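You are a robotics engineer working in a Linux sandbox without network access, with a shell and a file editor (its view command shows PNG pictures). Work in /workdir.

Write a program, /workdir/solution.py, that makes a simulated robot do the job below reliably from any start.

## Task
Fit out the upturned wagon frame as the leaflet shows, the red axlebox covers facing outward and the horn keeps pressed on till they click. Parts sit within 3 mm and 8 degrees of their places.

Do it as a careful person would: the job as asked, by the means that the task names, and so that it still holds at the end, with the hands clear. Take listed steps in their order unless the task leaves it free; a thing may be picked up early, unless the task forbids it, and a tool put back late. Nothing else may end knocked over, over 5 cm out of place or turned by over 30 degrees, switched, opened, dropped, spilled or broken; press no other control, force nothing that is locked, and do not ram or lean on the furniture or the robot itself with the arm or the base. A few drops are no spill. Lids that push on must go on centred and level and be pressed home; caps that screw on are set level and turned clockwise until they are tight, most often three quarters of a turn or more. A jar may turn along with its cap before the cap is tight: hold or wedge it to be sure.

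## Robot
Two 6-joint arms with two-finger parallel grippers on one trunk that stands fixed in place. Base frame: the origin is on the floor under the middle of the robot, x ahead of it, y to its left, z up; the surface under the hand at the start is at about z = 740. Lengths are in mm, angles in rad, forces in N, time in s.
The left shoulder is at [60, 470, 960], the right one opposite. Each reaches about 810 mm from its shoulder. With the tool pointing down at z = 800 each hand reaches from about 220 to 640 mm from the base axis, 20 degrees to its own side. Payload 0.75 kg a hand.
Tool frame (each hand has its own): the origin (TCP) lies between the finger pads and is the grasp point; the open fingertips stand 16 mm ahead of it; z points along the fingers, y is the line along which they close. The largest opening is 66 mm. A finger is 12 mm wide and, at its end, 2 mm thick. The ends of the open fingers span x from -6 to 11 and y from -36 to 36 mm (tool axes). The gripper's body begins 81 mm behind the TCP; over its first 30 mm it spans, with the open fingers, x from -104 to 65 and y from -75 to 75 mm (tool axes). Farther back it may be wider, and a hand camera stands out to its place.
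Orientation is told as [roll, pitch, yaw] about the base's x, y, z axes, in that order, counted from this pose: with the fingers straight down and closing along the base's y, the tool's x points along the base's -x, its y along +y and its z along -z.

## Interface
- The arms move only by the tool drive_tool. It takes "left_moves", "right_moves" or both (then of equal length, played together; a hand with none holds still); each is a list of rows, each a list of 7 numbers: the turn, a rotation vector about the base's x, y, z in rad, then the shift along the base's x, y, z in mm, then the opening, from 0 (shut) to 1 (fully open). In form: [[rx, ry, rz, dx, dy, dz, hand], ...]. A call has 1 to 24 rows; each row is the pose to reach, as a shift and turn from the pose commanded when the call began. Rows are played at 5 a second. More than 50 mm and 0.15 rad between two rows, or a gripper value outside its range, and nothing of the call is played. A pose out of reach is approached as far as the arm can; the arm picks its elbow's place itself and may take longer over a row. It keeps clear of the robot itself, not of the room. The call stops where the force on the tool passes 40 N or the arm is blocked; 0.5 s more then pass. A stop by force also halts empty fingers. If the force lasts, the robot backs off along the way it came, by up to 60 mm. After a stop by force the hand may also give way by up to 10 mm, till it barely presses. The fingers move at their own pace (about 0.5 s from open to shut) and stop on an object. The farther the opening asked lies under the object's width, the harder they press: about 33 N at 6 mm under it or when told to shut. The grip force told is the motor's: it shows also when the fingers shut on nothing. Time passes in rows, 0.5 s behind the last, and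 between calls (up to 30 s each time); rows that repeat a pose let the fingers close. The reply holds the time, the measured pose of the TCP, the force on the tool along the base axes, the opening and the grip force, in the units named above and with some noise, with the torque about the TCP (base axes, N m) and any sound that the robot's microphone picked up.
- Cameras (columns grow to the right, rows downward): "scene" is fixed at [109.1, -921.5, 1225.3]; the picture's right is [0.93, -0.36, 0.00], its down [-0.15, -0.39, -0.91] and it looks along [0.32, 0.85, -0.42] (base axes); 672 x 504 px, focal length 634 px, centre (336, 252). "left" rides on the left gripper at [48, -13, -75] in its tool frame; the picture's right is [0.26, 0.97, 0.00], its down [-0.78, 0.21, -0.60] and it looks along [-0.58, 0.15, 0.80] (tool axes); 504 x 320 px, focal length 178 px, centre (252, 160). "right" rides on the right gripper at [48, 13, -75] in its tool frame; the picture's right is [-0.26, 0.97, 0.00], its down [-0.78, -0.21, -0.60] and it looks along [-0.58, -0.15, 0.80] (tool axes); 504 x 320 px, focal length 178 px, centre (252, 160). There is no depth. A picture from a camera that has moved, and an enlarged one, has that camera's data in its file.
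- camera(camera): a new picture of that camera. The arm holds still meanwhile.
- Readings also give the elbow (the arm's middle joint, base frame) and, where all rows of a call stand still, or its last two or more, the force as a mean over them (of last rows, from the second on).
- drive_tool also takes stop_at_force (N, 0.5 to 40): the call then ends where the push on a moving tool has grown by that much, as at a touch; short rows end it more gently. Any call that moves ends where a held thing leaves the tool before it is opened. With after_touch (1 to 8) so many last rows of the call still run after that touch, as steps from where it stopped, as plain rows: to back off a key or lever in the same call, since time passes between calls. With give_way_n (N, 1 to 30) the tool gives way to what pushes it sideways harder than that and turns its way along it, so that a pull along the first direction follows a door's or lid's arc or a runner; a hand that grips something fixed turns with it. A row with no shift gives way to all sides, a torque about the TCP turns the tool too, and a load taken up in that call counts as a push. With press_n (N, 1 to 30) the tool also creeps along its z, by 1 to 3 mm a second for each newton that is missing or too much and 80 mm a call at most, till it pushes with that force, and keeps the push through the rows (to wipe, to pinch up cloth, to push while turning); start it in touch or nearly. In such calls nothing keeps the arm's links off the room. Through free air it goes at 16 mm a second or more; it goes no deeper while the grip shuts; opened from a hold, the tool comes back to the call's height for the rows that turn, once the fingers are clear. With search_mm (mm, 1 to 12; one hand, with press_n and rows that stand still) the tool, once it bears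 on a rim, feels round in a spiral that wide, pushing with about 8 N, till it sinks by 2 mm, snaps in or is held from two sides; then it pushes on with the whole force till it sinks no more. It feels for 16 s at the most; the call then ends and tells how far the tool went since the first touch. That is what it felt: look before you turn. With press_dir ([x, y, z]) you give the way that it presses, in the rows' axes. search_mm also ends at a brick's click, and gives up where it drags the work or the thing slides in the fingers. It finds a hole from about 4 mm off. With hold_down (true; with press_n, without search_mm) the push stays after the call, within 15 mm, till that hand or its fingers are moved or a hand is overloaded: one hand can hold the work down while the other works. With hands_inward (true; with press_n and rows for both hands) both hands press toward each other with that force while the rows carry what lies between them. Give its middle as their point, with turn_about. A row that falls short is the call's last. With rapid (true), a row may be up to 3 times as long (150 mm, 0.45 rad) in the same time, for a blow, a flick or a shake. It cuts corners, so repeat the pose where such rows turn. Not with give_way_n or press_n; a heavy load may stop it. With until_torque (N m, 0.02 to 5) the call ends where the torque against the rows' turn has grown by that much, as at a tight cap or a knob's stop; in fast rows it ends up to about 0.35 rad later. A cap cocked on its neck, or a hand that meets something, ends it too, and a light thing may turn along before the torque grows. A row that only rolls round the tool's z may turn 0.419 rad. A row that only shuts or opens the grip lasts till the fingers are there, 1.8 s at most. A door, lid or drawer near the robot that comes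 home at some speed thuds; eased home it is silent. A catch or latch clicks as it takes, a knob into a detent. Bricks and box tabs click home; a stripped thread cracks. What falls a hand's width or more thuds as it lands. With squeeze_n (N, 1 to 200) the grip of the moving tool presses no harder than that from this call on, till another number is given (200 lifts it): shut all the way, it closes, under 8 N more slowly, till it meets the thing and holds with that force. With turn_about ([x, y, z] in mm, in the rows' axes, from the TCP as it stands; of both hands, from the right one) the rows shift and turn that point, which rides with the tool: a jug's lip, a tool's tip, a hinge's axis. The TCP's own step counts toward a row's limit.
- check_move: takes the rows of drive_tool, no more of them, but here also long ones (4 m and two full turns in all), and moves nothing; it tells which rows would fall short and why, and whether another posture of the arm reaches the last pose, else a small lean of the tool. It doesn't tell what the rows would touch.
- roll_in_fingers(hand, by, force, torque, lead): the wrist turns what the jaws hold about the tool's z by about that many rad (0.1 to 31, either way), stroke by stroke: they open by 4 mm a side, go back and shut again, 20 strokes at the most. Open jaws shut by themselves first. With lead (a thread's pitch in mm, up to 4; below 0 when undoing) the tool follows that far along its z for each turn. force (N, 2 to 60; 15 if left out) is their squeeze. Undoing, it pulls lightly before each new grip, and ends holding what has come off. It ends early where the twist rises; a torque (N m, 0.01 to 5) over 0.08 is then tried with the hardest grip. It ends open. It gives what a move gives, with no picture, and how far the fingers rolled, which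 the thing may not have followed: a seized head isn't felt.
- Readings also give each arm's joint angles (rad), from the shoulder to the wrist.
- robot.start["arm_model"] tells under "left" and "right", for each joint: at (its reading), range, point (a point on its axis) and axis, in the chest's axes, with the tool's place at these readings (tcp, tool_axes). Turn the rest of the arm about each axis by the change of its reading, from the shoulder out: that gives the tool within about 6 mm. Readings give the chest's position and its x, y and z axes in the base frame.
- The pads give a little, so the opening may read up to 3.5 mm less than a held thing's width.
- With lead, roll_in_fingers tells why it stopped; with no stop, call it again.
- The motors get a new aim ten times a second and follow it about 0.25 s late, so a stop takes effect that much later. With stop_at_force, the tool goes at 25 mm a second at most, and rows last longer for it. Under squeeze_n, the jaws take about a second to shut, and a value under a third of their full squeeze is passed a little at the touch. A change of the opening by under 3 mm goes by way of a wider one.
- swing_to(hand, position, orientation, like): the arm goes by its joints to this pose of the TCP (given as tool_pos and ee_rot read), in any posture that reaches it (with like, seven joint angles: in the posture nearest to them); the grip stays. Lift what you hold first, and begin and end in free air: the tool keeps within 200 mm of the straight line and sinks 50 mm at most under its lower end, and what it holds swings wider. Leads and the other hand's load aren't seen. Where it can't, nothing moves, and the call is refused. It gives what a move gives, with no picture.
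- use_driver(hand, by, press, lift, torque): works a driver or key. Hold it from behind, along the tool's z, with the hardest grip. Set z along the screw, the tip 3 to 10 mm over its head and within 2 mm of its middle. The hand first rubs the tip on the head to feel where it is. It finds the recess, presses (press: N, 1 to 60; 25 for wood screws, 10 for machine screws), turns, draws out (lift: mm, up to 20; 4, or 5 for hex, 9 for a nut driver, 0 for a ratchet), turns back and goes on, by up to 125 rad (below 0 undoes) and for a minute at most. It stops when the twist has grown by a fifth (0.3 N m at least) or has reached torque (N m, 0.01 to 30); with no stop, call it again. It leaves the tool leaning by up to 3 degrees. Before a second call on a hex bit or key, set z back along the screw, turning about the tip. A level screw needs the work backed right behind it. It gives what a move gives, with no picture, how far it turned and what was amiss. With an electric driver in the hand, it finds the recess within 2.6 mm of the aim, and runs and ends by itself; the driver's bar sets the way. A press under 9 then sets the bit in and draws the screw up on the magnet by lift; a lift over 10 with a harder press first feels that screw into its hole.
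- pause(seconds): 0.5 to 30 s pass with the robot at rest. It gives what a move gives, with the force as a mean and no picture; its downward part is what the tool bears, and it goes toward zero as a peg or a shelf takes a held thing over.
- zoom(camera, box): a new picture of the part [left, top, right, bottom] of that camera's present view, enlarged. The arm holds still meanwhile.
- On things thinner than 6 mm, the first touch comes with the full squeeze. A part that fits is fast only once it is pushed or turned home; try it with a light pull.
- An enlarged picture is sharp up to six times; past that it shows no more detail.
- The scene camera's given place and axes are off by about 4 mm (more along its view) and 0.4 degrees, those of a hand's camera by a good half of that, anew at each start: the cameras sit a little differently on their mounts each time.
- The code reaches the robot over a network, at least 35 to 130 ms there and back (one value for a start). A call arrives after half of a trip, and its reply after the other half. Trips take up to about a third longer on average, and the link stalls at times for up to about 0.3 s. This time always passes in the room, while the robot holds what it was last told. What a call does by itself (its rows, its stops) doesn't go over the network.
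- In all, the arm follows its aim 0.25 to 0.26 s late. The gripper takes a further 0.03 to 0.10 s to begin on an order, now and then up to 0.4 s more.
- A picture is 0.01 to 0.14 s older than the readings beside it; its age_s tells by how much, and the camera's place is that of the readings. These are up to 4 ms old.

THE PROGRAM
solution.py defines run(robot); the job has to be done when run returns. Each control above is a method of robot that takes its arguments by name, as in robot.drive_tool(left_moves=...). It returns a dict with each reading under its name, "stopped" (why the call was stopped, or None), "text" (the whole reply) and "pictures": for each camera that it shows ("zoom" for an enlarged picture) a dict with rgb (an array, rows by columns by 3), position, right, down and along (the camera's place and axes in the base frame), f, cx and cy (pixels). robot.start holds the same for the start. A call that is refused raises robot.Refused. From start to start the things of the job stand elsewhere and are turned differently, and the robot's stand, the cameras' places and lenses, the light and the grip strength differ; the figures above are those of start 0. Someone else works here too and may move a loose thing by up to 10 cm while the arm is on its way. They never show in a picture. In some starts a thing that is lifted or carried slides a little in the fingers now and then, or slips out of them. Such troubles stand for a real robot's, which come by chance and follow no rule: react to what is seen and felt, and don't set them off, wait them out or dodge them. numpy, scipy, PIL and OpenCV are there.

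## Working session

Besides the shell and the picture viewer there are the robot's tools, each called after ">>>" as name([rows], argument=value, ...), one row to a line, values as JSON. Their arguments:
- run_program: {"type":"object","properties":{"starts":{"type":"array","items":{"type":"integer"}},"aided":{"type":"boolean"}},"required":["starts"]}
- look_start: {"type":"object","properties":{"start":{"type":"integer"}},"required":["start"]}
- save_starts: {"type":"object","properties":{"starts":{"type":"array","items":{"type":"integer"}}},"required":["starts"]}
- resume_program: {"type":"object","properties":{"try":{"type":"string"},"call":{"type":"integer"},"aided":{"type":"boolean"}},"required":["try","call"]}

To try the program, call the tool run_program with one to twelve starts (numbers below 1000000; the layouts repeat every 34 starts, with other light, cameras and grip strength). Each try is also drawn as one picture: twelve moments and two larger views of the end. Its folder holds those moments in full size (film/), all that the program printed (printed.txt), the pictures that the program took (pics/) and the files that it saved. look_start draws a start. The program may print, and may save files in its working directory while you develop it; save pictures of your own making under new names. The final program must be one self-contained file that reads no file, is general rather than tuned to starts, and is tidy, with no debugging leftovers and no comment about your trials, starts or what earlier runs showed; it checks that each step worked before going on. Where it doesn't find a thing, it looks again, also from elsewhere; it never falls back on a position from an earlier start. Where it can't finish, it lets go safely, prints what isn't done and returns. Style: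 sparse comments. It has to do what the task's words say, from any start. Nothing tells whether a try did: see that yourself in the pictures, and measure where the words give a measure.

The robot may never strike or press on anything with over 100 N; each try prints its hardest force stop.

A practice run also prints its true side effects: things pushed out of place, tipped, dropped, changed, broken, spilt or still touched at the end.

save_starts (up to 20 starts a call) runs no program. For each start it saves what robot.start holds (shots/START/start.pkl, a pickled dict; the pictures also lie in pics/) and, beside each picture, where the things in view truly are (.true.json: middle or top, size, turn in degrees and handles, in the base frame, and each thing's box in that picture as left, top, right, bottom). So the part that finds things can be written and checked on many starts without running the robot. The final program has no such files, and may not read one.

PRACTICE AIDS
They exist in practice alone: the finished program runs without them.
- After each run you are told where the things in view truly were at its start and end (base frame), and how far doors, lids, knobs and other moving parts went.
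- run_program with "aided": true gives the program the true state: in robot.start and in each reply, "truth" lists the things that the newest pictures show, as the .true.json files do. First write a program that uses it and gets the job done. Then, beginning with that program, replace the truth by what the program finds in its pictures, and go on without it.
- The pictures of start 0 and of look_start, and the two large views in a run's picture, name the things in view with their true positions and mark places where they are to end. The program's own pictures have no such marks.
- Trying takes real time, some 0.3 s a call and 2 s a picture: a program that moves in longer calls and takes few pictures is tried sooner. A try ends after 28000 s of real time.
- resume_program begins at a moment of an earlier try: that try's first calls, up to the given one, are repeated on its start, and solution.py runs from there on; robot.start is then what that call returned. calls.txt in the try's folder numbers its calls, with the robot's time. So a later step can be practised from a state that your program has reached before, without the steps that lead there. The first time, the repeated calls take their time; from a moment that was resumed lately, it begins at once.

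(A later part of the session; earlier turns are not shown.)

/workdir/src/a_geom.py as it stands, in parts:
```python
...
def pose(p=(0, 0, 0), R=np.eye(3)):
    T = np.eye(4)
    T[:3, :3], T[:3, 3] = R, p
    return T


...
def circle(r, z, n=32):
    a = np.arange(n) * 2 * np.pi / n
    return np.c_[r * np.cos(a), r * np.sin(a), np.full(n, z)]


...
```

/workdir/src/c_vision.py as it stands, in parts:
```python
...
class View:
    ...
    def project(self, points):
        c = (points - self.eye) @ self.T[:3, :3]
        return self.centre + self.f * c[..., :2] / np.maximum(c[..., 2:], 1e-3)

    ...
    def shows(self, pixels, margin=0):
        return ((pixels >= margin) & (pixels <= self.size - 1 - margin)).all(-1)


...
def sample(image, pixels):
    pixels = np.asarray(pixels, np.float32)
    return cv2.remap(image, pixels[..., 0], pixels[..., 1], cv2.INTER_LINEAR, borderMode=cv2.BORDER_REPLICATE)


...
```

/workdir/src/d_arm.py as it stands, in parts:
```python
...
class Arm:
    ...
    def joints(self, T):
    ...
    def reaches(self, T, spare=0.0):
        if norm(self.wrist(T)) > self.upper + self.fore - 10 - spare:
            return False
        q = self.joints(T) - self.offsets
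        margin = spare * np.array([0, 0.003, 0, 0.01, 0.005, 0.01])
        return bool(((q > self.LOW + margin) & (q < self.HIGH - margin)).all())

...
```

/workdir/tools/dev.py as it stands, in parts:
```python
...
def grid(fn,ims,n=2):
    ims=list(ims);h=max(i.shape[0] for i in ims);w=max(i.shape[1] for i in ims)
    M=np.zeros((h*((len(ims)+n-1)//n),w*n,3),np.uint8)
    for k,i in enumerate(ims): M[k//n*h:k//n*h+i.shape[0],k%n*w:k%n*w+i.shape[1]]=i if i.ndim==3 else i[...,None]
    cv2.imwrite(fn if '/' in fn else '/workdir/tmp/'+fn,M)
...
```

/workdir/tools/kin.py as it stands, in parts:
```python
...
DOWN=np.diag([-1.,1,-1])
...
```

```bash
cd /workdir && cat src/b_parts.py src/c_vision.py
```

```text
# ---------------------------------------------------------------- the kit and the gripper, in mm

SIGNS = list(itertools.product((1, -1), repeat=2))
AXLE, SIDE, END = 65.0, 66.0, 125.0


def frame_shape():
    solids = [(box((-END, END), (-78, 78), (0, 6)), "wood"), (lathe((20.4, 6), (20.4, 15)), "grey")]
    loops = [(circle(16.4, 15.01), Z)]
    for s in (1, -1):
        solids += [(box((s * 113, s * END), (-78, 78), (6, 34)), "red"),
                   (box((-113, 113), (s * 59, s * 73), (6, 22)), "grey"),
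                   (box((s * 24, s * 30), (-59, 59), (6, 15)), "grey"),
                   (box((s * END, s * 142), (-2, 2), (8, 22)), "black")]
    for s, t in SIGNS:
        seat = np.array([s * AXLE, t * SIDE, 0])
        solids.append((lathe((3.7, 22), (3.7, 28.8), (2.5, 30), n=20) + seat, "steel"))
        loops += [(circle(r, 0)[:, [2, 0, 1]] + [s * (END + 0.05), t * 44, 20], s * X) for r in (5.7, 9.2)]
        for k in (1, -1):
            horn = [box((k * 10.4, k * 18), (-2, 2), (22, 65.5)), box((k * 11.6, k * 16.8), (-0.8, 0.8), (68,))]
            stay = [box((k * 18, k * 36.1), (-1.55, 1.55), (22,)), box((k * 18,), (-1.55, 1.55), (52,))]
            solids += [(np.vstack(horn) + seat, "grey"), (np.vstack(stay) + seat, "grey")]
    return Shape(solids, loops, spacing=1.0)


def axlebox_shape():
    solids = [(box((-3.35, 3.35), (-8, 8), (-10, -1.2)), "bronze"),
              (box((-5.55, 5.55), (6.2, 8), (-1.2, 10)), "bronze"),
              (lathe((6.4, 8), (6.4, 9.6), (5.7, 10.6))[:, [0, 2, 1]] + Z, "red")]
    for s in (1, -1):
        cheek = [box((s * 3.35, s * 10), (-8, 8), (-10, 6.4)), box((s * 5.55, s * 10), (-8, 8), (10,))]
        solids.append((np.vstack(cheek), "bronze"))
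    for s, t in SIGNS:
        lip = [box((s * 10, s * 13.5), (t * 2.45, t * 8), (-7.5, 10)), box((s * 10, s * 13.5), (t * 3.9, t * 8), (-10,))]
        solids.append((np.vstack(lip), "bronze"))
    return Shape(solids)


def wheelset_shape():
    solids, loops = [(lathe((6, -41.7), (6, 41.7)), "steel")], []
    for s in (1, -1):
        solids += [(lathe((31.3, s * 41.7), (31.3, s * 43.2), n=64), "steel"),
                   (lathe((29.2, s * 43.2), (28.4, s * 50.4), n=64), "wheel"),
                   (lathe((6, s * 50.4), (6, s * 56.4)), "steel"),
                   (lathe((2.9, s * 56.4), (2.9, s * 70.8), n=20), "steel")]
        loops += [(circle(24.8, s * 41.69, 64), -s * Z), (circle(24.8, s * 50.41, 64), s * Z)]
    return Shape(solids, loops, spacing=1.0)


def finger_shape(side):
    def section(x, y, z):
        return box(x, np.array(y) * side, (z,))

    tip, neck = section((-2.77, 7.29), (0, 1.46), 16), section((-22.42, 17.65), (5.5, 26.1), -38)
    bulge = [section((-25, 25.5), (6, 28), -43), section((-30, 29), (7, 29), -52), section((-26, 24), (8, 29), -63)]
    return Shape([(np.vstack([tip, neck]), "black"), (np.vstack([neck, *bulge]), "black"),
                  (box((-22, 22), (8 * side, 29 * side), (-80, -63)), "black")], spacing=0.7)


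FRAME = frame_shape()
SHAPES = {
    "buffer": Shape([(lathe((2.7, -27.5), (4, -26.2), (4, -12)), "steel"), (lathe((12, -12), (12, -10)), "black"),
                     (lathe((8.25, -10), (7.6, 10)), "black"), (lathe((5, 10), (5, 17.4)), "steel"),
                     (lathe((12, 17.4), (12, 19.5)), "steel")]),
    "cylinder": Shape([(lathe((14.5, -16), (16, -14.5), (16, 9), n=48), "black"),
                       (lathe((17.4, 9), (17.4, 11), n=48), "black"),
                       (lathe((15, 11), (15, 15), (2.5, 18)), "black"), (lathe((2.5, 18), (2.5, 26), n=20), "steel")]),
    "spring": Coil(5.14, 0.77, (0, 1, 5, 6), (-8.2, -7.4, 7.4, 8.2)),
    "axlebox": axlebox_shape(),
    "wheelset": wheelset_shape(),
    "keep": Shape([(box((-22, 22), (-6, 6), (-6, 6)), "black")]
                  + [(lathe((3.1, 6), (3.1, 7.2), (2.4, 8.1), n=6) + s * 14.4 * X, "steel") for s in (1, -1)]),
}
FINGERS = {side: finger_shape(side) for side in (1, -1)}
PALM = Shape([(box((-33, 33), (-76, 76), (-110, -79)), "black"), (box((-40, 26), (-28, 28), (-215, -110)), "black"),
              (box((33, 66), (-27, 27), (-98, -72)), "black"), (box((-114, -40), (-23, 23), (-150, -100)), "black")],
             spacing=4.0)


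def places(kind):
    """Where the parts of a kind end, in the frame's axes."""
    if kind == "buffer":
        return [pose((s * (END + 12), t * 44, 20), rot(s * 90 * DEG * Y)) for s, t in SIGNS]
    if kind == "cylinder":
        return [pose((0, 0, 22))]
    if kind == "wheelset":
        return [pose((s * AXLE, 0, 51.7), rot(90 * DEG * X)) for s in (1, -1)]
    height = {"spring": 31, "axlebox": 50, "keep": 67}[kind]
    return [pose((s * AXLE, t * SIDE, height), rot((t < 0) * np.pi * Z)) for s, t in SIGNS]


def fingers_at(T, width):
    return [(shape, T @ pose(side * width / 2 * Y)) for side, shape in FINGERS.items()]


# ---------------------------------------------------------------- fitting shapes to pictures

class View:
    def __init__(self, picture, T=None):
        self.rgb = np.asarray(picture["rgb"], np.float32)
        self.f = picture["f"]
        self.centre = np.array([picture["cx"], picture["cy"]]) - 0.5
        self.size = np.array(self.rgb.shape[1::-1])
        self.T = camera_pose(picture) if T is None else T
        self.smooth = cv2.GaussianBlur(self.rgb, (0, 0), 0.7)

    @property
    def eye(self):
        return self.T[:3, 3]

    def project(self, points):
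        c = (points - self.eye) @ self.T[:3, :3]
        return self.centre + self.f * c[..., :2] / np.maximum(c[..., 2:], 1e-3)

    def rays(self, pixels):
        xy = (np.asarray(pixels, float) - self.centre) / self.f
        return xy @ self.T[:3, :2].T + self.T[:3, 2]

    def on_level(self, pixels, z):
        rays = self.rays(pixels)
        return self.eye + rays * ((z - self.eye[2]) / np.minimum(rays[..., 2:], -1e-3))

    def shows(self, pixels, margin=0):
        return ((pixels >= margin) & (pixels <= self.size - 1 - margin)).all(-1)


def camera_pose(picture):
    u, _, vt = np.linalg.svd(np.array([picture[k] for k in ("right", "down", "along")]).T)
    return pose(picture["position"], u @ vt)


def sample(image, pixels):
    pixels = np.asarray(pixels, np.float32)
    return cv2.remap(image, pixels[..., 0], pixels[..., 1], cv2.INTER_LINEAR, borderMode=cv2.BORDER_REPLICATE)


def visible_edges(shape, T, view, blockers=(), gap=3.0):
    """Edge points (in the shape's axes) that the view shows, and their normals in the picture."""
    eye = at(inv(T), view.eye)
    i, P = shape.outline(eye)
    u = view.project(at(T, P))
    run = view.project(at(T, P + shape.along[i] * shape.length[i, None])) - u
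    keep = np.flatnonzero(view.shows(u, 3) & (shape.rank[i] * gap < norm(run, axis=1)))
    for other, place, grow in blockers:
        back = inv(place)
        keep = keep[~other.hides(at(back, view.eye), at(back @ T, P[keep]), grow)]
    keep = keep[~shape.hides_own(eye, P[keep])]
    return P[keep], unit(run[keep]) @ [[0, 1], [-1, 0]]


def find_edges(view, u, normal, reach):
    """The strongest steps of colour across each point: offsets in pixels and weights."""
    s = np.arange(-np.ceil(reach) - 2, np.ceil(reach) + 2.1, 0.5 if reach < 6 else 1.0)
    line = u[:, None] + normal[:, None] * s[:, None]
    side = (normal @ [[0, 1], [-1, 0]])[:, None] * 1.3
    profile = (sample(view.smooth, line - side) + sample(view.smooth, line) + sample(view.smooth, line + side)) / 3
    ds = s[1] - s[0]
    g = norm(profile[:, 2:] - profile[:, :-2], axis=2) / (2 * ds)
    a, b, c = g[:, :-2], g[:, 1:-1], g[:, 2:]
    offset = s[2:-2] + ds * np.clip((a - c) / np.minimum(2 * (a - 2 * b + c), -1e-6), -0.5, 0.5)
    level = 2.0 + 0.04 * profile[:, 2:-2].mean(2)
    weight = np.where((b > a) & (b >= c), b ** 2 / (b ** 2 + (2 * level) ** 2) * (b > 0.6 * level), 0)
    best = np.argsort(-weight, axis=1)[:, :4]
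    return np.take_along_axis(offset, best, 1), np.take_along_axis(weight, best, 1)


def belief(mm, degrees, axes=np.eye(3)):
    """Information matrix of a pose that is known this well along the given axes."""
    A = np.kron(np.eye(2), axes)
    return A @ np.diag(np.r_[np.ones(3) * mm, np.ones(3) * degrees * DEG] ** -2.0) @ A.T


class Fit:
    def __init__(self, T, score=0.0, count=0, info=np.zeros((6, 6))):
        self.T, self.score, self.count, self.info = T, score, count, info


def fit(shape, T, views, blockers=(), prior=belief(30, 20), reaches=(8, 4, 2), anchor=None, gap=3.0):
    """Moves the shape till its edges lie on those of the pictures. The score is the share that does."""
    anchor = T if anchor is None else anchor
    for reach in reaches:
        found = []
        for view in views:
            P, normal = visible_edges(shape, T, view, blockers, gap)
            if len(P) > 3:
                u = view.project(at(T, P))
                found.append((view, P, normal, u, *find_edges(view, u, normal, reach)))
        if not found:
            return Fit(T)
        for sigma in np.geomspace(0.6 * reach, max(0.25 * reach, 0.6), 5):
            info, pull, matched = np.zeros((6, 6)), np.zeros(6), []
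            for view, P, normal, u, offset, weight in found:
                W = at(T, P)
                c = (W - view.eye) @ view.T[:3, :3]
                miss = offset - ((view.project(W) - u) * normal).sum(1)[:, None]
                w = weight * np.exp(-0.5 * (miss / sigma) ** 2)
                matched.append((np.minimum(3 * weight, 1) * np.exp(-0.5 * miss ** 2)).max(1))
                w /= w.sum(1, keepdims=True) + 0.15
                d = np.c_[normal, -(normal * c[:, :2]).sum(1) / c[:, 2]] * (view.f / c[:, 2:]) @ view.T[:3, :3].T
                J = np.c_[d, np.cross(W - T[:3, 3], d)]
                info += J.T * w.sum(1) @ J / (2 * sigma) ** 2
                pull += J.T @ (w * miss).sum(1) / (2 * sigma) ** 2
            T = moved(T, np.linalg.solve(info + prior, pull + prior @ step_to(T, anchor)))
    matched = np.concatenate(matched)
    return Fit(T, matched.mean(), len(matched), info)
```

```bash
cd /workdir && cat src/d_arm.py tools/dev.py tools/kin.py exp/base.py; cat solution.py | head -80
```

```text
# ---------------------------------------------------------------- arms

DOWN = np.diag([-1.0, 1.0, -1.0])
OPEN = 66.0


class Trouble(Exception):
    """A step did not work out; the scene has to be looked at anew."""


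def about_z(a):
    c, s = np.cos(a), np.sin(a)
    return np.array([[c, -s, 0], [s, c, 0], [0, 0, 1]])


def about_y(a):
    c, s = np.cos(a), np.sin(a)
    return np.array([[c, 0, s], [0, 1, 0], [-s, 0, c]])


class Arm:
    """One arm. Poses are true ones: the readings corrected by the joints' offsets."""

    LOW = np.array([-2.9, -1.7, 0.0, -2.9, 0.3, -2.9])
    HIGH = np.array([2.9, 1.17, 3.0, 2.9, 2.1, 2.9])

    def __init__(self, robot, name):
        self.robot, self.name = robot, name
        self.side = 1 if name == "left" else -1
        model = robot.start["arm_model"][name]
        joints = np.array([model["point"][i] for i in (1, 3, 5)] + [model["tcp"]])
        self.shoulder = joints[0] + np.round(robot.start["chest position"])
        self.upper, self.fore, self.hand = norm(np.diff(joints, axis=0), axis=1)
        self.crank = model["at"][3] - angle(joints[1] - joints[0], joints[2] - joints[1])
        self.offsets = np.zeros(6)
        self.opening = OPEN
        self.note(robot.start)
        self.aim = self.q.copy()
        self.synced = False
        self.lens = robot.start["pictures"][name]
        self.mount = inv(self.T) @ camera_pose(self.lens)

    def forward(self, q):
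        R = about_z(q[0])
        p = self.shoulder + R @ about_y(q[1] + self.crank)[:, 2] * self.upper
        R = R @ about_y(q[1] + q[2])
        p = p + R[:, 2] * self.fore
        R = R @ about_z(q[3]) @ about_y(q[4]) @ about_z(q[5])
        return pose(p + R[:, 2] * self.hand, R)

    def wrist(self, T):
        return T[:3, 3] - T[:3, 2] * self.hand - self.shoulder

    def joints(self, T):
        w = self.wrist(T)
        bend = np.arccos(np.clip((w @ w - self.upper ** 2 - self.fore ** 2) / (2 * self.upper * self.fore), -1, 1))
        lift = (np.arctan2(norm(w[:2]), w[2])
                - np.arctan2(self.fore * np.sin(bend), self.upper + self.fore * np.cos(bend)))
        M = (about_z(heading(w)) @ about_y(lift + bend)).T @ T[:3, :3]
        return np.array([heading(w), lift - self.crank, bend + self.crank,
                         heading(M[:, 2]), np.arccos(np.clip(M[2, 2], -1, 1)), np.arctan2(M[2, 1], -M[2, 0])])

    def reaches(self, T, spare=0.0):
        if norm(self.wrist(T)) > self.upper + self.fore - 10 - spare:
            return False
        q = self.joints(T) - self.offsets
        margin = spare * np.array([0, 0.003, 0, 0.01, 0.005, 0.01])
        return bool(((q > self.LOW + margin) & (q < self.HIGH - margin)).all())

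    @property
    def T(self):
        return self.forward(self.q + self.offsets)

    def note(self, reply):
        R = Rotation.from_euler("xyz", reply[self.name + "_ee_rot"]).as_matrix() @ DOWN
        self.q = self.joints(pose(reply[self.name + "_tool_pos"], R))
        self.width = reply[self.name + "_gripper_width"]
        self.force = np.array(reply[self.name + "_ft_force"])
        self.reply = reply

    def slack(self, q):
        """How far each joint sags under the arm's weight, and how far friction holds it back."""
        elbow = self.upper * np.sin(q[1] + self.crank)
        wrist = self.fore * np.sin(q[1] + q[2])
        tool = self.hand * (about_y(q[1] + q[2]) @ about_z(q[3]) @ about_y(q[4]))[0, 2]
        sag = np.array([0, 4.6e-5 * elbow + 2.6e-5 * wrist + 0.9e-5 * tool, 2.5e-5 * wrist + 0.9e-5 * tool, 0, 0, 0])
        return sag, np.abs(sag) * 0.8 + [0.002, 0.002, 0.003, 0.002, 0.002, 0.002]

    def play(self, aims, **options):
        """Sends the joints through these aims."""
        if not self.synced:
            self.sync()
        for first in range(0, len(aims), 24):
            start = self.forward(self.aim)
            steps = [step_to(start, self.forward(q)) for q in aims[first:first + 24]]
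            rows = [[*s[3:].tolist(), *s[:3].tolist(), float(self.opening / OPEN)] for s in steps]
            self.note(self.robot.drive_tool(**{self.name + "_moves": rows}, **options))
            self.aim = aims[first + len(rows) - 1]
            if self.reply["stopped"]:
                self.synced = False
                raise Trouble(f"{self.name} arm stopped: {self.reply['stopped']}")

    def sync(self):
        """Makes the commanded pose a known one, as it is not after a stop."""
        self.aim = self.q - self.slack(self.q)[0]
        T = self.forward(self.aim)
        turn = Rotation.from_matrix(T[:3, :3] @ DOWN).as_euler("xyz")
        self.note(self.robot.swing_to(hand=self.name, position=T[:3, 3].tolist(), orientation=turn.tolist()))
        self.synced = True

    def follow(self, path, hold=0, **options):
        """Goes through these poses, one to a row, leading each joint by its friction."""
        aims, before = [], self.q
        for T in path:
            q = self.joints(T) - self.offsets
            sag, friction = self.slack(q)
            aims.append(q - sag + friction * np.clip((q - before) / 0.0005, -1, 1))
            before = q
        self.play(aims + aims[-1:] * hold, **options)

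    def line(self, goal, mm=20.0, degrees=5.0, hold=0, **options):
        start = self.T
        step = step_to(start, goal)
        n = int(max(norm(step[:3]) / mm, norm(step[3:]) / (degrees * DEG))) + 1
        self.follow([moved(start, step * (i + 1) / n) for i in range(n)], hold, **options)

    def settle(self, goal, mm=0.4, tries=6):
        """Creeps up on the goal against the joints' friction."""
        target = self.joints(goal) - self.offsets
        for _ in range(tries):
            miss = step_to(self.T, goal)
            if norm(miss[:3] * [1, 1, 0.6]) < mm and norm(miss[3:]) < 0.02 * mm:
                return True
            sag, friction = self.slack(self.q)
            error = target - self.q
            way = np.sign(error)
            lead = self.aim + sag - self.q
            lead = np.where(lead * way > 0.6 * friction, lead, 0.75 * friction * way)
            close = np.abs(error) < mm * np.array([0.0008, 0.001, 0.001, 0.002, 0.002, 0.008])
            rest = self.q + np.clip(self.aim + sag - self.q, -0.6 * friction, 0.6 * friction)
            self.play([np.where(close, rest, target + lead) - sag])
        return False

    def jaws(self, opening, rows=2, **options):
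        self.opening = min(opening, OPEN)
        if not self.synced:
            self.sync()
        self.play([self.aim] * rows, **options)

    def camera(self, T=None):
        """The hand camera's geometry with the tool at T."""
        return View(self.lens, (self.T if T is None else T) @ self.mount)

    def look(self, target=None, zoom=1.0):
        """A picture, enlarged about the target."""
        if target is None:
            picture = self.robot.camera(camera=self.name)["pictures"][self.name]
        else:
            picture = enlarged(self.robot, self.name, self.camera(), target, zoom)
        return View(picture, self.T @ self.mount)

    def blockers(self, grow=0.5):
        return [(shape, T, grow) for shape, T in fingers_at(self.T, self.width)]


def enlarged(robot, name, view, target, zoom):
    half = view.size / zoom / 2
    middle = np.clip(view.project(target), half, view.size - half)
    corners = np.round(np.r_[middle - half, middle + half]).astype(int)
    return robot.zoom(camera=name, box=corners.tolist())["pictures"]["zoom"]


import sys,glob,json,pickle,os,time
import numpy as np,cv2
np.set_printoptions(precision=2,suppress=True,linewidth=170)
sys.path.insert(0,'/workdir/tools')
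for _f in sorted(glob.glob('/workdir/src/*.py')): exec(compile(open(_f).read(),_f,'exec'))
def loadpic(fn):
    d=json.load(open(fn[:-4]+'.json')); d['rgb']=cv2.imread(fn)[:,:,::-1].copy(); return d
def draw(view,items,blockers=(),sc=2,txt='',gain=1.0):
    im=cv2.resize(np.clip(255*(view.rgb/255)**(1/gain),0,255).astype(np.uint8)[:,:,::-1],None,fx=sc,fy=sc,interpolation=cv2.INTER_CUBIC)
    for k,(shape,T) in enumerate(items):
        P,n=visible_edges(shape,T,view,blockers,4/sc)
        for u in view.project(at(T,P)):
            x,y=np.round((u+.5)*sc-.5).astype(int); im[y,x]=[(0,255,255),(255,255,0),(255,0,255)][k%3]
    cv2.putText(im,txt,(4,14),0,.5,(255,255,255),1,cv2.LINE_AA)
    return im
def grid(fn,ims,n=2):
    ims=list(ims);h=max(i.shape[0] for i in ims);w=max(i.shape[1] for i in ims)
    M=np.zeros((h*((len(ims)+n-1)//n),w*n,3),np.uint8)
    for k,i in enumerate(ims): M[k//n*h:k//n*h+i.shape[0],k%n*w:k%n*w+i.shape[1]]=i if i.ndim==3 else i[...,None]
    cv2.imwrite(fn if '/' in fn else '/workdir/tmp/'+fn,M)
def runpics(run):
    """log entries that took a picture, with the picture"""
    L=pickle.load(open(f'/workdir/runs/{run}/log.pkl','rb'))
    E=[l for l in L if l['name'] in('camera','zoom')]
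    F=[f for f in sorted(glob.glob(f'/workdir/runs/{run}/pics/*.png'),key=lambda f:int(os.path.basename(f).split('_')[0])) if not os.path.basename(f).startswith('000_')]
    assert len(E)==len(F),(len(E),len(F))
    for l,f in zip(E,F):
        l['file']=f; p=list(l['pics'].values())[0]; p['rgb']=cv2.imread(f)[:,:,::-1].copy(); l['pic']=p
    return L,E
def bundle(make,par,free,obs,iters=4,reach=3,verbose=True):
    """make(par)->(solids,loops); obs: dicts views,T,blockers,prior. Fits shape parameters and poses."""
    par=dict(par)
    for it in range(iters):
        sol,loops=make(par); sh=Shape(sol,loops,par.get('_sp',.5))
        V=np.vstack([np.asarray(s[0],float) for s in sol]+[l[0] for l in loops])
        own=np.concatenate([np.full(len(s[0]),k) for k,s in enumerate(sol)]+[np.full(len(l[0]),-1) for l in loops])
        D=[]
        for k in free:
            s2,l2=make({**par,k:par[k]+1e-3}); D.append((np.vstack([np.asarray(s[0],float) for s in s2]+[l[0] for l in l2])-V)/1e-3)
        D=np.array(D)
        dP=np.zeros((len(sh.P),len(free),3))
        for o in np.unique(sh.owner):
            I=np.flatnonzero(sh.owner==o);K=np.flatnonzero(own==o)
            d=V[K][None]-sh.P[I][:,None]; t=(d*sh.along[I][:,None]).sum(2); on=norm(d-t[...,None]*sh.along[I][:,None],axis=2)<1e-5
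            a=np.where(on&(t<0),t,-1e9).argmax(1);b=np.where(on&(t>0),t,1e9).argmin(1);r=np.arange(len(I))
            w=(t[r,b]/(t[r,b]-t[r,a]))[:,None,None]
            dP[I]=w*D[:,K[a]].transpose(1,0,2)+(1-w)*D[:,K[b]].transpose(1,0,2)
        from scipy.spatial import cKDTree
        tree=cKDTree(sh.P)
        H=np.eye(len(free))*.5;g=np.zeros(len(free));sc=[]
        for o in obs:
            o.setdefault('anchor',o['T']); pr=o.get('prior',belief(30,20))
            F=fit(sh,o['T'],o['views'],o.get('blockers',()),pr,(reach,2),anchor=o['anchor']);T=o['T']=F.T;sc.append(F.score);o['score']=F.score
            A=np.zeros((6+len(free),)*2);B=np.zeros(6+len(free));A[:6,:6]=pr;B[:6]=pr@step_to(T,o['anchor'])
            for v in o['views']:
                P,n=visible_edges(sh,T,v,o.get('blockers',()),2)
                if len(P)<4: continue
                W=at(T,P);u=v.project(W);off,wt=find_edges(v,u,n,reach)
                w=wt*np.exp(-.5*(off/(reach/2.5))**2);w/=w.sum(1,keepdims=True)+.15
                c=(W-v.eye)@v.T[:3,:3];d=np.c_[n,-(n*c[:,:2]).sum(1)/c[:,2]]*(v.f/c[:,2:])@v.T[:3,:3].T
                J=np.c_[d,np.cross(W-T[:3,3],d),np.einsum('nk,nfk->nf',d@T[:3,:3],dP[tree.query(P)[1]])]
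                A+=J.T*w.sum(1)@J;B+=J.T@(w*off).sum(1)
            S=np.linalg.solve(A[:6,:6],np.c_[A[:6,6:],B[:6]])
            H+=A[6:,6:]-A[6:,:6]@S[:,:-1];g+=B[6:]-A[6:,:6]@S[:,-1]
        d=np.linalg.solve(H,g)
        for k,x in zip(free,d): par[k]+=x
    if verbose: print('score %.3f'%np.mean(sc),' '.join('%s=%.2f'%(k,par[k]) for k in free))
    return par,Shape(*make(par),par.get('_sp',.5))
import numpy as np
from scipy.spatial.transform import Rotation as Rot
DOWN=np.diag([-1.,1,-1])
def rz(a): c,s=np.cos(a),np.sin(a); return np.array([[c,-s,0],[s,c,0],[0,0,1]])
def ry(a): c,s=np.cos(a),np.sin(a); return np.array([[c,0,s],[0,1,0],[-s,0,c]])
SH={'left':np.array([60,470,960.]),'right':np.array([60,-470,960.])}
L1=np.hypot(300,59.6);A1=np.arctan2(59.6,300);L2=300.;L3=199.8
def fk(h,q):
    R=rz(q[0]); p=SH[h]+R@ry(q[1]+A1)@[0,0,L1]; R=R@ry(q[1]+q[2]); p=p+R@[0,0,L2]
    R=R@rz(q[3])@ry(q[4])@rz(q[5]); return p+R@[0,0,L3],R
def ik(h,p,R):
    w=p-R[:,2]*L3-SH[h]; q0=np.arctan2(w[1],w[0]); r=np.hypot(*w[:2]); d=np.linalg.norm(w)
    e=np.arccos(np.clip((d*d-L1*L1-L2*L2)/(2*L1*L2),-1,1))
    a=np.arctan2(r,w[2])-np.arctan2(L2*np.sin(e),L1+L2*np.cos(e))
    q1=a-A1;q2=e+A1
    M=(rz(q0)@ry(q1+q2)).T@R
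    return np.array([q0,q1,q2,np.arctan2(M[1,2],M[0,2]),np.arccos(M[2,2]),np.arctan2(M[2,1],-M[2,0])])
def pose(r,h): return np.array(r[h+'_tool_pos']),Rot.from_euler('xyz',r[h+'_ee_rot']).as_matrix()@DOWN
def jac(h,q):
    p,R=fk(h,q);J=np.zeros((6,6))
    for i in range(6):
        d=np.zeros(6);d[i]=1e-6;p2,R2=fk(h,q+d)
        J[:3,i]=(p2-p)/1e-6/1000;J[3:,i]=Rot.from_matrix(R2@R.T).as_rotvec()/1e-6
    return J
import numpy as np, pickle, time
from scipy.spatial.transform import Rotation as Rot
DOWN=np.diag([-1.,1,-1])
LOG=[]
class B:
    def __init__(s,robot):
        s.r=robot; s.last=robot.start; s.grip={'left':1.,'right':1.}; s.n=0; s.tag=''
        LOG.append(dict(n=0,name='start',args={},rep={k:v for k,v in robot.start.items() if k!='pictures'}))
    def call(s,name,**a):
        t=time.time()
        r=getattr(s.r,name)(**a); s.n+=1
        if 'left_tool_pos' in r or 'right_tool_pos' in r: s.last={**s.last,**r}
        LOG.append(dict(n=s.n,name=name,tag=s.tag,args=a,dt=time.time()-t,rep={k:v for k,v in r.items() if k!='pictures'},last={k:v for k,v in s.last.items() if k not in('pictures','arm_model','truth','text')},pics={c:{k:v for k,v in p.items() if k!='rgb'} for c,p in r.get('pictures',{}).items()}))
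        return r
    def pose(s,h):
        return np.array(s.last[h+'_tool_pos']),Rot.from_euler('xyz',s.last[h+'_ee_rot']).as_matrix()@DOWN
    def rel(s,h,d,w=(0,0,0),step=30,hold=0,**k):
        d=np.array(d,float);w=np.array(w,float)
        n=int(max(1,np.ceil(np.linalg.norm(d)/step),np.ceil(np.linalg.norm(w)/.13)))
        if n+hold>24:
            s.rel(h,d/2,w/2,step,**k); return s.rel(h,d/2,w/2,step,hold,**k)
        rows=[[*(w*i/n),*(d*i/n),s.grip[h]] for i in range(1,n+1)]
        rows+=rows[-1:]*hold
        return s.call('drive_tool',**{h+'_moves':[[float(x) for x in r] for r in rows]},**k)
    def go(s,h,p,e=(0,0,0),it=1,**k):
        R=Rot.from_euler('xyz',e,degrees=True).as_matrix()@DOWN if np.size(e)==3 else e
        for i in range(it):
            p0,R0=s.pose(h)
            r=s.rel(h,np.array(p)-p0,Rot.from_matrix(R@R0.T).as_rotvec(),**k)
        return r
    def hand(s,h,v,**k):
        s.grip[h]=v; return s.rel(h,(0,0,0),hold=2,**k)
    def cam(s,h): return s.call('camera',camera=h)
    def zoom(s,h,c,z):
        W,H=(672,504) if h=='scene' else (504,320)
        w,hh=W/z/2,H/z/2
        x=min(max(c[0],w),W-w);y=min(max(c[1],hh),H-hh)
        return s.call('zoom',camera=h,box=[int(round(v)) for v in (x-w,y-hh,x+w,y+hh)])
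def run(robot):
    try: main(B(robot))
    finally: pickle.dump(LOG,open('log.pkl','wb'))
import numpy as np
from scipy.spatial.transform import Rotation as Rot
DOWN=np.diag([-1.,1,-1])
def rz(a): c,s=np.cos(a),np.sin(a); return np.array([[c,-s,0],[s,c,0],[0,0,1]])
def ry(a): c,s=np.cos(a),np.sin(a); return np.array([[c,0,s],[0,1,0],[-s,0,c]])
SH={'left':np.array([60,470,960.]),'right':np.array([60,-470,960.])}
L1=np.hypot(300,59.6);A1=np.arctan2(59.6,300);L2=300.;L3=199.8
def fk(h,q):
    R=rz(q[0]); p=SH[h]+R@ry(q[1]+A1)@[0,0,L1]; R=R@ry(q[1]+q[2]); p=p+R@[0,0,L2]
    R=R@rz(q[3])@ry(q[4])@rz(q[5]); return p+R@[0,0,L3],R
def ik(h,p,R):
    w=p-R[:,2]*L3-SH[h]; q0=np.arctan2(w[1],w[0]); r=np.hypot(*w[:2]); d=np.linalg.norm(w)
    e=np.arccos(np.clip((d*d-L1*L1-L2*L2)/(2*L1*L2),-1,1))
    a=np.arctan2(r,w[2])-np.arctan2(L2*np.sin(e),L1+L2*np.cos(e))
    q1=a-A1;q2=e+A1
    M=(rz(q0)@ry(q1+q2)).T@R
    return np.array([q0,q1,q2,np.arctan2(M[1,2],M[0,2]),np.arccos(M[2,2]),np.arctan2(M[2,1],-M[2,0])])
def pose(r,h): return np.array(r[h+'_tool_pos']),Rot.from_euler('xyz',r[h+'_ee_rot']).as_matrix()@DOWN
def jac(h,q):
    p,R=fk(h,q);J=np.zeros((6,6))
    for i in range(6):
        d=np.zeros(6);d[i]=1e-6;p2,R2=fk(h,q+d)
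        J[:3,i]=(p2-p)/1e-6/1000;J[3:,i]=Rot.from_matrix(R2@R.T).as_rotvec()/1e-6
    return J
import numpy as np, pickle, time
from scipy.spatial.transform import Rotation as Rot
DOWN=np.diag([-1.,1,-1])
LOG=[]
class B:
    def __init__(s,robot):
        s.r=robot; s.last=robot.start; s.grip={'left':1.,'right':1.}; s.n=0; s.tag=''
        LOG.append(dict(n=0,name='start',args={},rep={k:v for k,v in robot.start.items() if k!='pictures'}))
    def call(s,name,**a):
        t=time.time()
        r=getattr(s.r,name)(**a); s.n+=1
        if 'left_tool_pos' in r or 'right_tool_pos' in r: s.last={**s.last,**r}
        LOG.append(dict(n=s.n,name=name,tag=s.tag,args=a,dt=time.time()-t,rep={k:v for k,v in r.items() if k!='pictures'},last={k:v for k,v in s.last.items() if k not in('pictures','arm_model','truth','text')},pics={c:{k:v for k,v in p.items() if k!='rgb'} for c,p in r.get('pictures',{}).items()}))
        return r
    def pose(s,h):
        return np.array(s.last[h+'_tool_pos']),Rot.from_euler('xyz',s.last[h+'_ee_rot']).as_matrix()@DOWN
    def rel(s,h,d,w=(0,0,0),step=30,hold=0,**k):
        d=np.array(d,float);w=np.array(w,float)
        n=int(max(1,np.ceil(np.linalg.norm(d)/step),np.ceil(np.linalg.norm(w)/.13)))
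        if n+hold>24:
            s.rel(h,d/2,w/2,step,**k); return s.rel(h,d/2,w/2,step,hold,**k)
        rows=[[*(w*i/n),*(d*i/n),s.grip[h]] for i in range(1,n+1)]
        rows+=rows[-1:]*hold
        return s.call('drive_tool',**{h+'_moves':[[float(x) for x in r] for r in rows]},**k)
    def go(s,h,p,e=(0,0,0),it=1,**k):
        R=Rot.from_euler('xyz',e,degrees=True).as_matrix()@DOWN if np.size(e)==3 else e
        for i in range(it):
            p0,R0=s.pose(h)
            r=s.rel(h,np.array(p)-p0,Rot.from_matrix(R@R0.T).as_rotvec(),**k)
        return r
    def hand(s,h,v,**k):
        s.grip[h]=v; return s.rel(h,(0,0,0),hold=2,**k)
    def cam(s,h): return s.call('camera',camera=h)
    def zoom(s,h,c,z):
        W,H=(672,504) if h=='scene' else (504,320)
        w,hh=W/z/2,H/z/2
        x=min(max(c[0],w),W-w);y=min(max(c[1],hh),H-hh)
        return s.call('zoom',camera=h,box=[int(round(v)) for v in (x-w,y-hh,x+w,y+hh)])
def run(robot):
    try: main(B(robot))
    finally: pickle.dump(LOG,open('log.pkl','wb'))
def main(b):
    P={'right':(400,-130,860),'left':(400,300,900)}
    qc={};q0={};D=[]
    for h in P:
        b.call('swing_to',hand=h,position=list(P[h]),orientation=[0,0,0]); qc[h]=ik(h,np.array(P[h],float),DOWN);q0[h]=qc[h].copy()
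    def play(ds,tag):
        a={}
        for h in P:
            p,R=fk(h,qc[h]);rows=[]
            for d in ds:
                p2,R2=fk(h,q0[h]+d);rows.append([float(v) for v in(*Rot.from_matrix(R2@R.T).as_rotvec(),*(p2-p),1)])
            a[h+'_moves']=rows;qc[h]=q0[h]+ds[-1]
        r=b.call('drive_tool',**a)
        D.append(dict(tag=tag,ds=np.array(ds),t=r['time_s'],**{h:ik(h,*pose(r,h))-q0[h] for h in P},**{h+'_w':np.r_[r[h+'_ft_force'],r[h+'_ft_torque']] for h in P}))
    S=np.array([.5,1,-1,.5,.5,.5])*1e-3
```

View /workdir/start0/pics/000_scene.png

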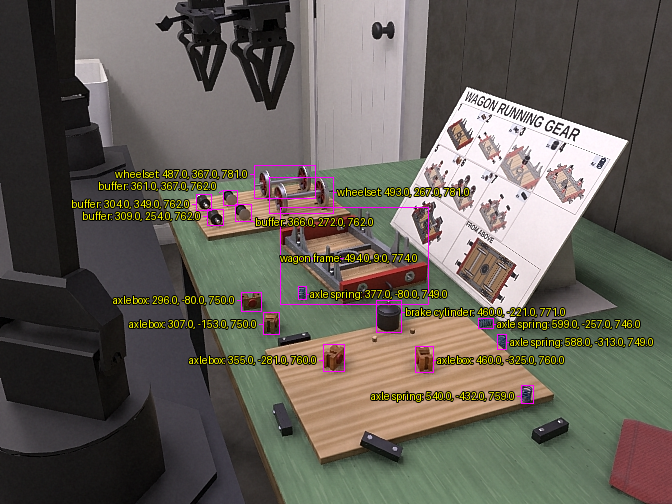

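```bash
cd /workdir && cat > tmp/t1.py <<'E'
exec(open('tools/dev.py').read())
class R: pass
r=R(); r.start=pickle.load(open('shots/0/start.pkl','rb'))
print(r.start['arm_model']['right'])
a=Arm(r,'right'); print(a.shoulder,a.q,r.start['right_joint angles'])
for rr in (300,400,500,580):
    T=pose((60+rr,-470,760),DOWN); print(a.joints(T),a.reaches(T))
print(open('shots/0/pics/000_scene.true.json').read()[:2500] if os.path.exists('shots/0/pics/000_scene.true.json') else os.listdir('shots/0/pics'))
E
python tmp/t1.py; ls runs/002_start0/pics
```

```text
{'at': [0.87389, 0.09215, 0.0, 1.37951, 0.0007, 1.68389, 0.86987], 'range': [[-3.05433, 3.05433], [-1.81514, 1.22173], [0.0, 0.0], [0.03491, 3.10669], [-3.05433, 3.05433], [-1.8326, 2.19911], [-3.05433, 3.05433]], 'point': [[60.0, -470.0, -48.1], [60.0, -470.0, 0.0], [60.0, -470.0, 0.0], [115.8, -403.4, 293.3], [243.5, -250.8, 313.1], [307.4, -174.5, 323.0], [306.4, -175.5, 218.2]], 'axis': [[0.0, 0.0, 1.0], [-0.7668, 0.6419, 0.0], [0.0, 0.0, 0.0], [-0.7668, 0.6419, 0.0], [0.6388, 0.763, 0.099], [-0.7668, 0.6419, 0.0007], [-0.0095, -0.0103, -0.9999]], 'slides': [False, False, False, False, False, False, False], 'tcp': [305.6, -176.5, 123.2], 'tool_axes': [[-1.0, -0.0032, 0.0087], [-0.0033, 0.9999, -0.0102], [-0.0087, -0.0103, -0.9999]]}
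[  60. -470.  960.] [ 0.87  0.09  1.38 -0.    1.68  0.87] [0.874, 0.093, 0.0, 1.379, 0.0, 1.684, 0.869]
[0.   0.34 2.3  0.   0.5  0.  ] True
[0.   0.54 1.9  0.   0.71 0.  ] True
[0.   0.78 1.4  0.   0.96 0.  ] True
[0.   1.08 0.78 0.   1.27 0.  ] True
{"time_s": 0.0, "things": [{"name": "wagon frame", "centre": [494.0, 9.0, 774.0], "size": [285.0, 156.0, 68.0], "yaw": -84.0, "tilt": 0, "foot_top_z": [740.0, 808.0], "box": [280, 207, 428, 304]}, {"name": "axle spring", "centre": [599.0, -257.0, 746.0], "size": [12.0, 11.0, 18.0], "yaw": -92.0, "tilt": 90, "foot_top_z": [740.0, 751.0], "box": [478, 318, 493, 328]}, {"name": "axlebox", "centre": [296.0, -80.0, 750.0], "size": [27.0, 19.0, 20.0], "yaw": -4.0, "tilt": 0, "foot_top_z": [740.0, 760.0], "box": [241, 292, 261, 311]}, {"name": "buffer", "centre": [304.0, 349.0, 762.0], "size": [24.0, 24.0, 48.0], "yaw": 3.0, "tilt": 90, "foot_top_z": [749.0, 775.0], "box": [196, 194, 211, 210]}, {"name": "axle spring", "centre": [377.0, -80.0, 749.0], "size": [12.0, 11.0, 18.0], "yaw": 61.0, "tilt": 0, "foot_top_z": [740.0, 758.0], "box": [298, 286, 306, 299]}, {"name": "axlebox", "centre": [355.0, -281.0, 760.0], "size": [27.0, 19.0, 20.0], "yaw": 38.0, "tilt": 0, "foot_top_z": [750.0, 770.0], "box": [323, 344, 344, 371]}, {"name": "buffer", "centre": [309.0, 254.0, 762.0], "size": [24.0, 24.0, 48.0], "yaw": 3.0, "tilt": 90, "foot_top_z": [749.0, 775.0], "box": [207, 209, 223, 225]}, {"name": "axle spring", "centre": [588.0, -313.0, 749.0], "size": [12.0, 11.0, 18.0], "yaw": 28.0, "tilt": 0, "foot_top_z": [740.0, 758.0], "box": [497, 334, 506, 349]}, {"name": "axlebox", "centre": [460.0, -325.0, 760.0], "size": [27.0, 19.0, 20.0], "yaw": -105.0, "tilt": 0, "foot_top_z": [750.0, 770.0], "box": [415, 346, 433, 372]}, {"name": "buffer",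 "centre": [361.0, 367.0, 762.0], "size": [24.0, 24.0, 48.0], "yaw": -177.0, "tilt": 90, "foot_top_z": [749.0, 775.0], "box": [223, 190, 237, 205]}, {"name": "axle spring", "centre": [540.0, -432.0, 759.0], "size": [12.0, 11.0, 18.0], "yaw": -112.0, "tilt": 0, "foot_top_z": [750.0, 768.0], "box": [521, 385, 533, 403]}, {"name": "axlebox", "centre": [307.0, -153.0, 750.0], "size": [27.0, 19.0, 20.0], "yaw": 61.0, "tilt": 0, "foot_top_z": [740.0, 760.0], "box": [263, 312, 279, 334]}, {"name": "buffer", "centre": [366.0, 272.0, 762.0], "size": [24.0, 24.0, 48.0], "yaw": -177.0, "tilt": 90, "foot_top_z": [749.0, 775.0], "box": [235, 204, 251, 221]}, {"name": "wheelset", "centre": [487.0, 367.0, 781.0], "size": [63.0, 63.0, 142.0], "yaw": -87.0, "tilt": 90, "foot_top_z": [749.0, 814.0], "box": [254, 165, 315, 198]}, {"name": "wheelset", "centre": [493.0, 267.0, 781.0], "size": [63.0, 63.0, 142.0], "yaw": -87.0, "tilt": 90, "foot_top_z": [
000_left.json
000_left.png
000_right.json
000_right.png
000_scene.json
000_scene.png
001_zoom.json
001_zoom.png
002_zoom.json
002_zoom.png
003_zoom.json
003_zoom.png
004_zoom.json
004_zoom.png
005_zoom.json
005_zoom.png
006_zoom.json
006_zoom.png
007_zoom.json
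007_zoom.png
008_zoom.json
008_zoom.png
009_zoom.json
009_zoom.png
010_zoom.json
010_zoom.png
011_zoom.json
011_zoom.png
012_zoom.json
012_zoom.png
013_zoom.json
013_zoom.png
014_zoom.json
014_zoom.png
```

```bash
cd /workdir && cat > tools/layouts.py <<'E'
exec(open('/workdir/tools/dev.py').read())
ims=[]
for n in map(int,sys.argv[1:]):
    st=pickle.load(open(f'shots/{n}/start.pkl','rb'))
    v=View(st['pictures']['scene'])
    s=2.6
    xs=np.arange(850,200,-s);ys=np.arange(620,-620,-s)
    G=np.stack([*np.meshgrid(xs,ys,indexing='ij'),np.full((len(xs),len(ys)),745.)],-1)
    u=v.project(G); im=sample(v.rgb,u)*v.shows(u)[...,None]; im=np.ascontiguousarray(im[:,:,::-1].astype(np.uint8))
    px=lambda p:(int((620-p[1])/s),int((850-p[0])/s))
    for y in(470,-470): cv2.circle(im,px((60,y)),int(590/s),(255,255,255),1)
    seen=set()
    for c in('scene','left','right'):
        for t in json.load(open(f'shots/{n}/pics/000_{c}.true.json'))['things']:
            col={'wagon frame':(0,0,255),'axle spring':(255,150,0),'axlebox':(0,165,255),'buffer':(255,0,255),'wheelset':(255,255,0)}.get(t['name'],(0,255,255))
            if t['name']=='wagon frame':
                T=pose(t['centre'],rot(t['yaw']*DEG*Z));cv2.polylines(im,[np.array([px(p) for p in at(T,[(125,78,0),(125,-78,0),(-125,-78,0),(-125,78,0)])])],True,col)
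            else: cv2.circle(im,px(t['centre']),4,col,1)
    cv2.putText(im,str(n),(4,16),0,.6,(255,255,255),2); ims.append(im)
grid('lay.png',ims,4)
E
python tools/layouts.py $(seq 0 16)
```

```text
(no output)
```

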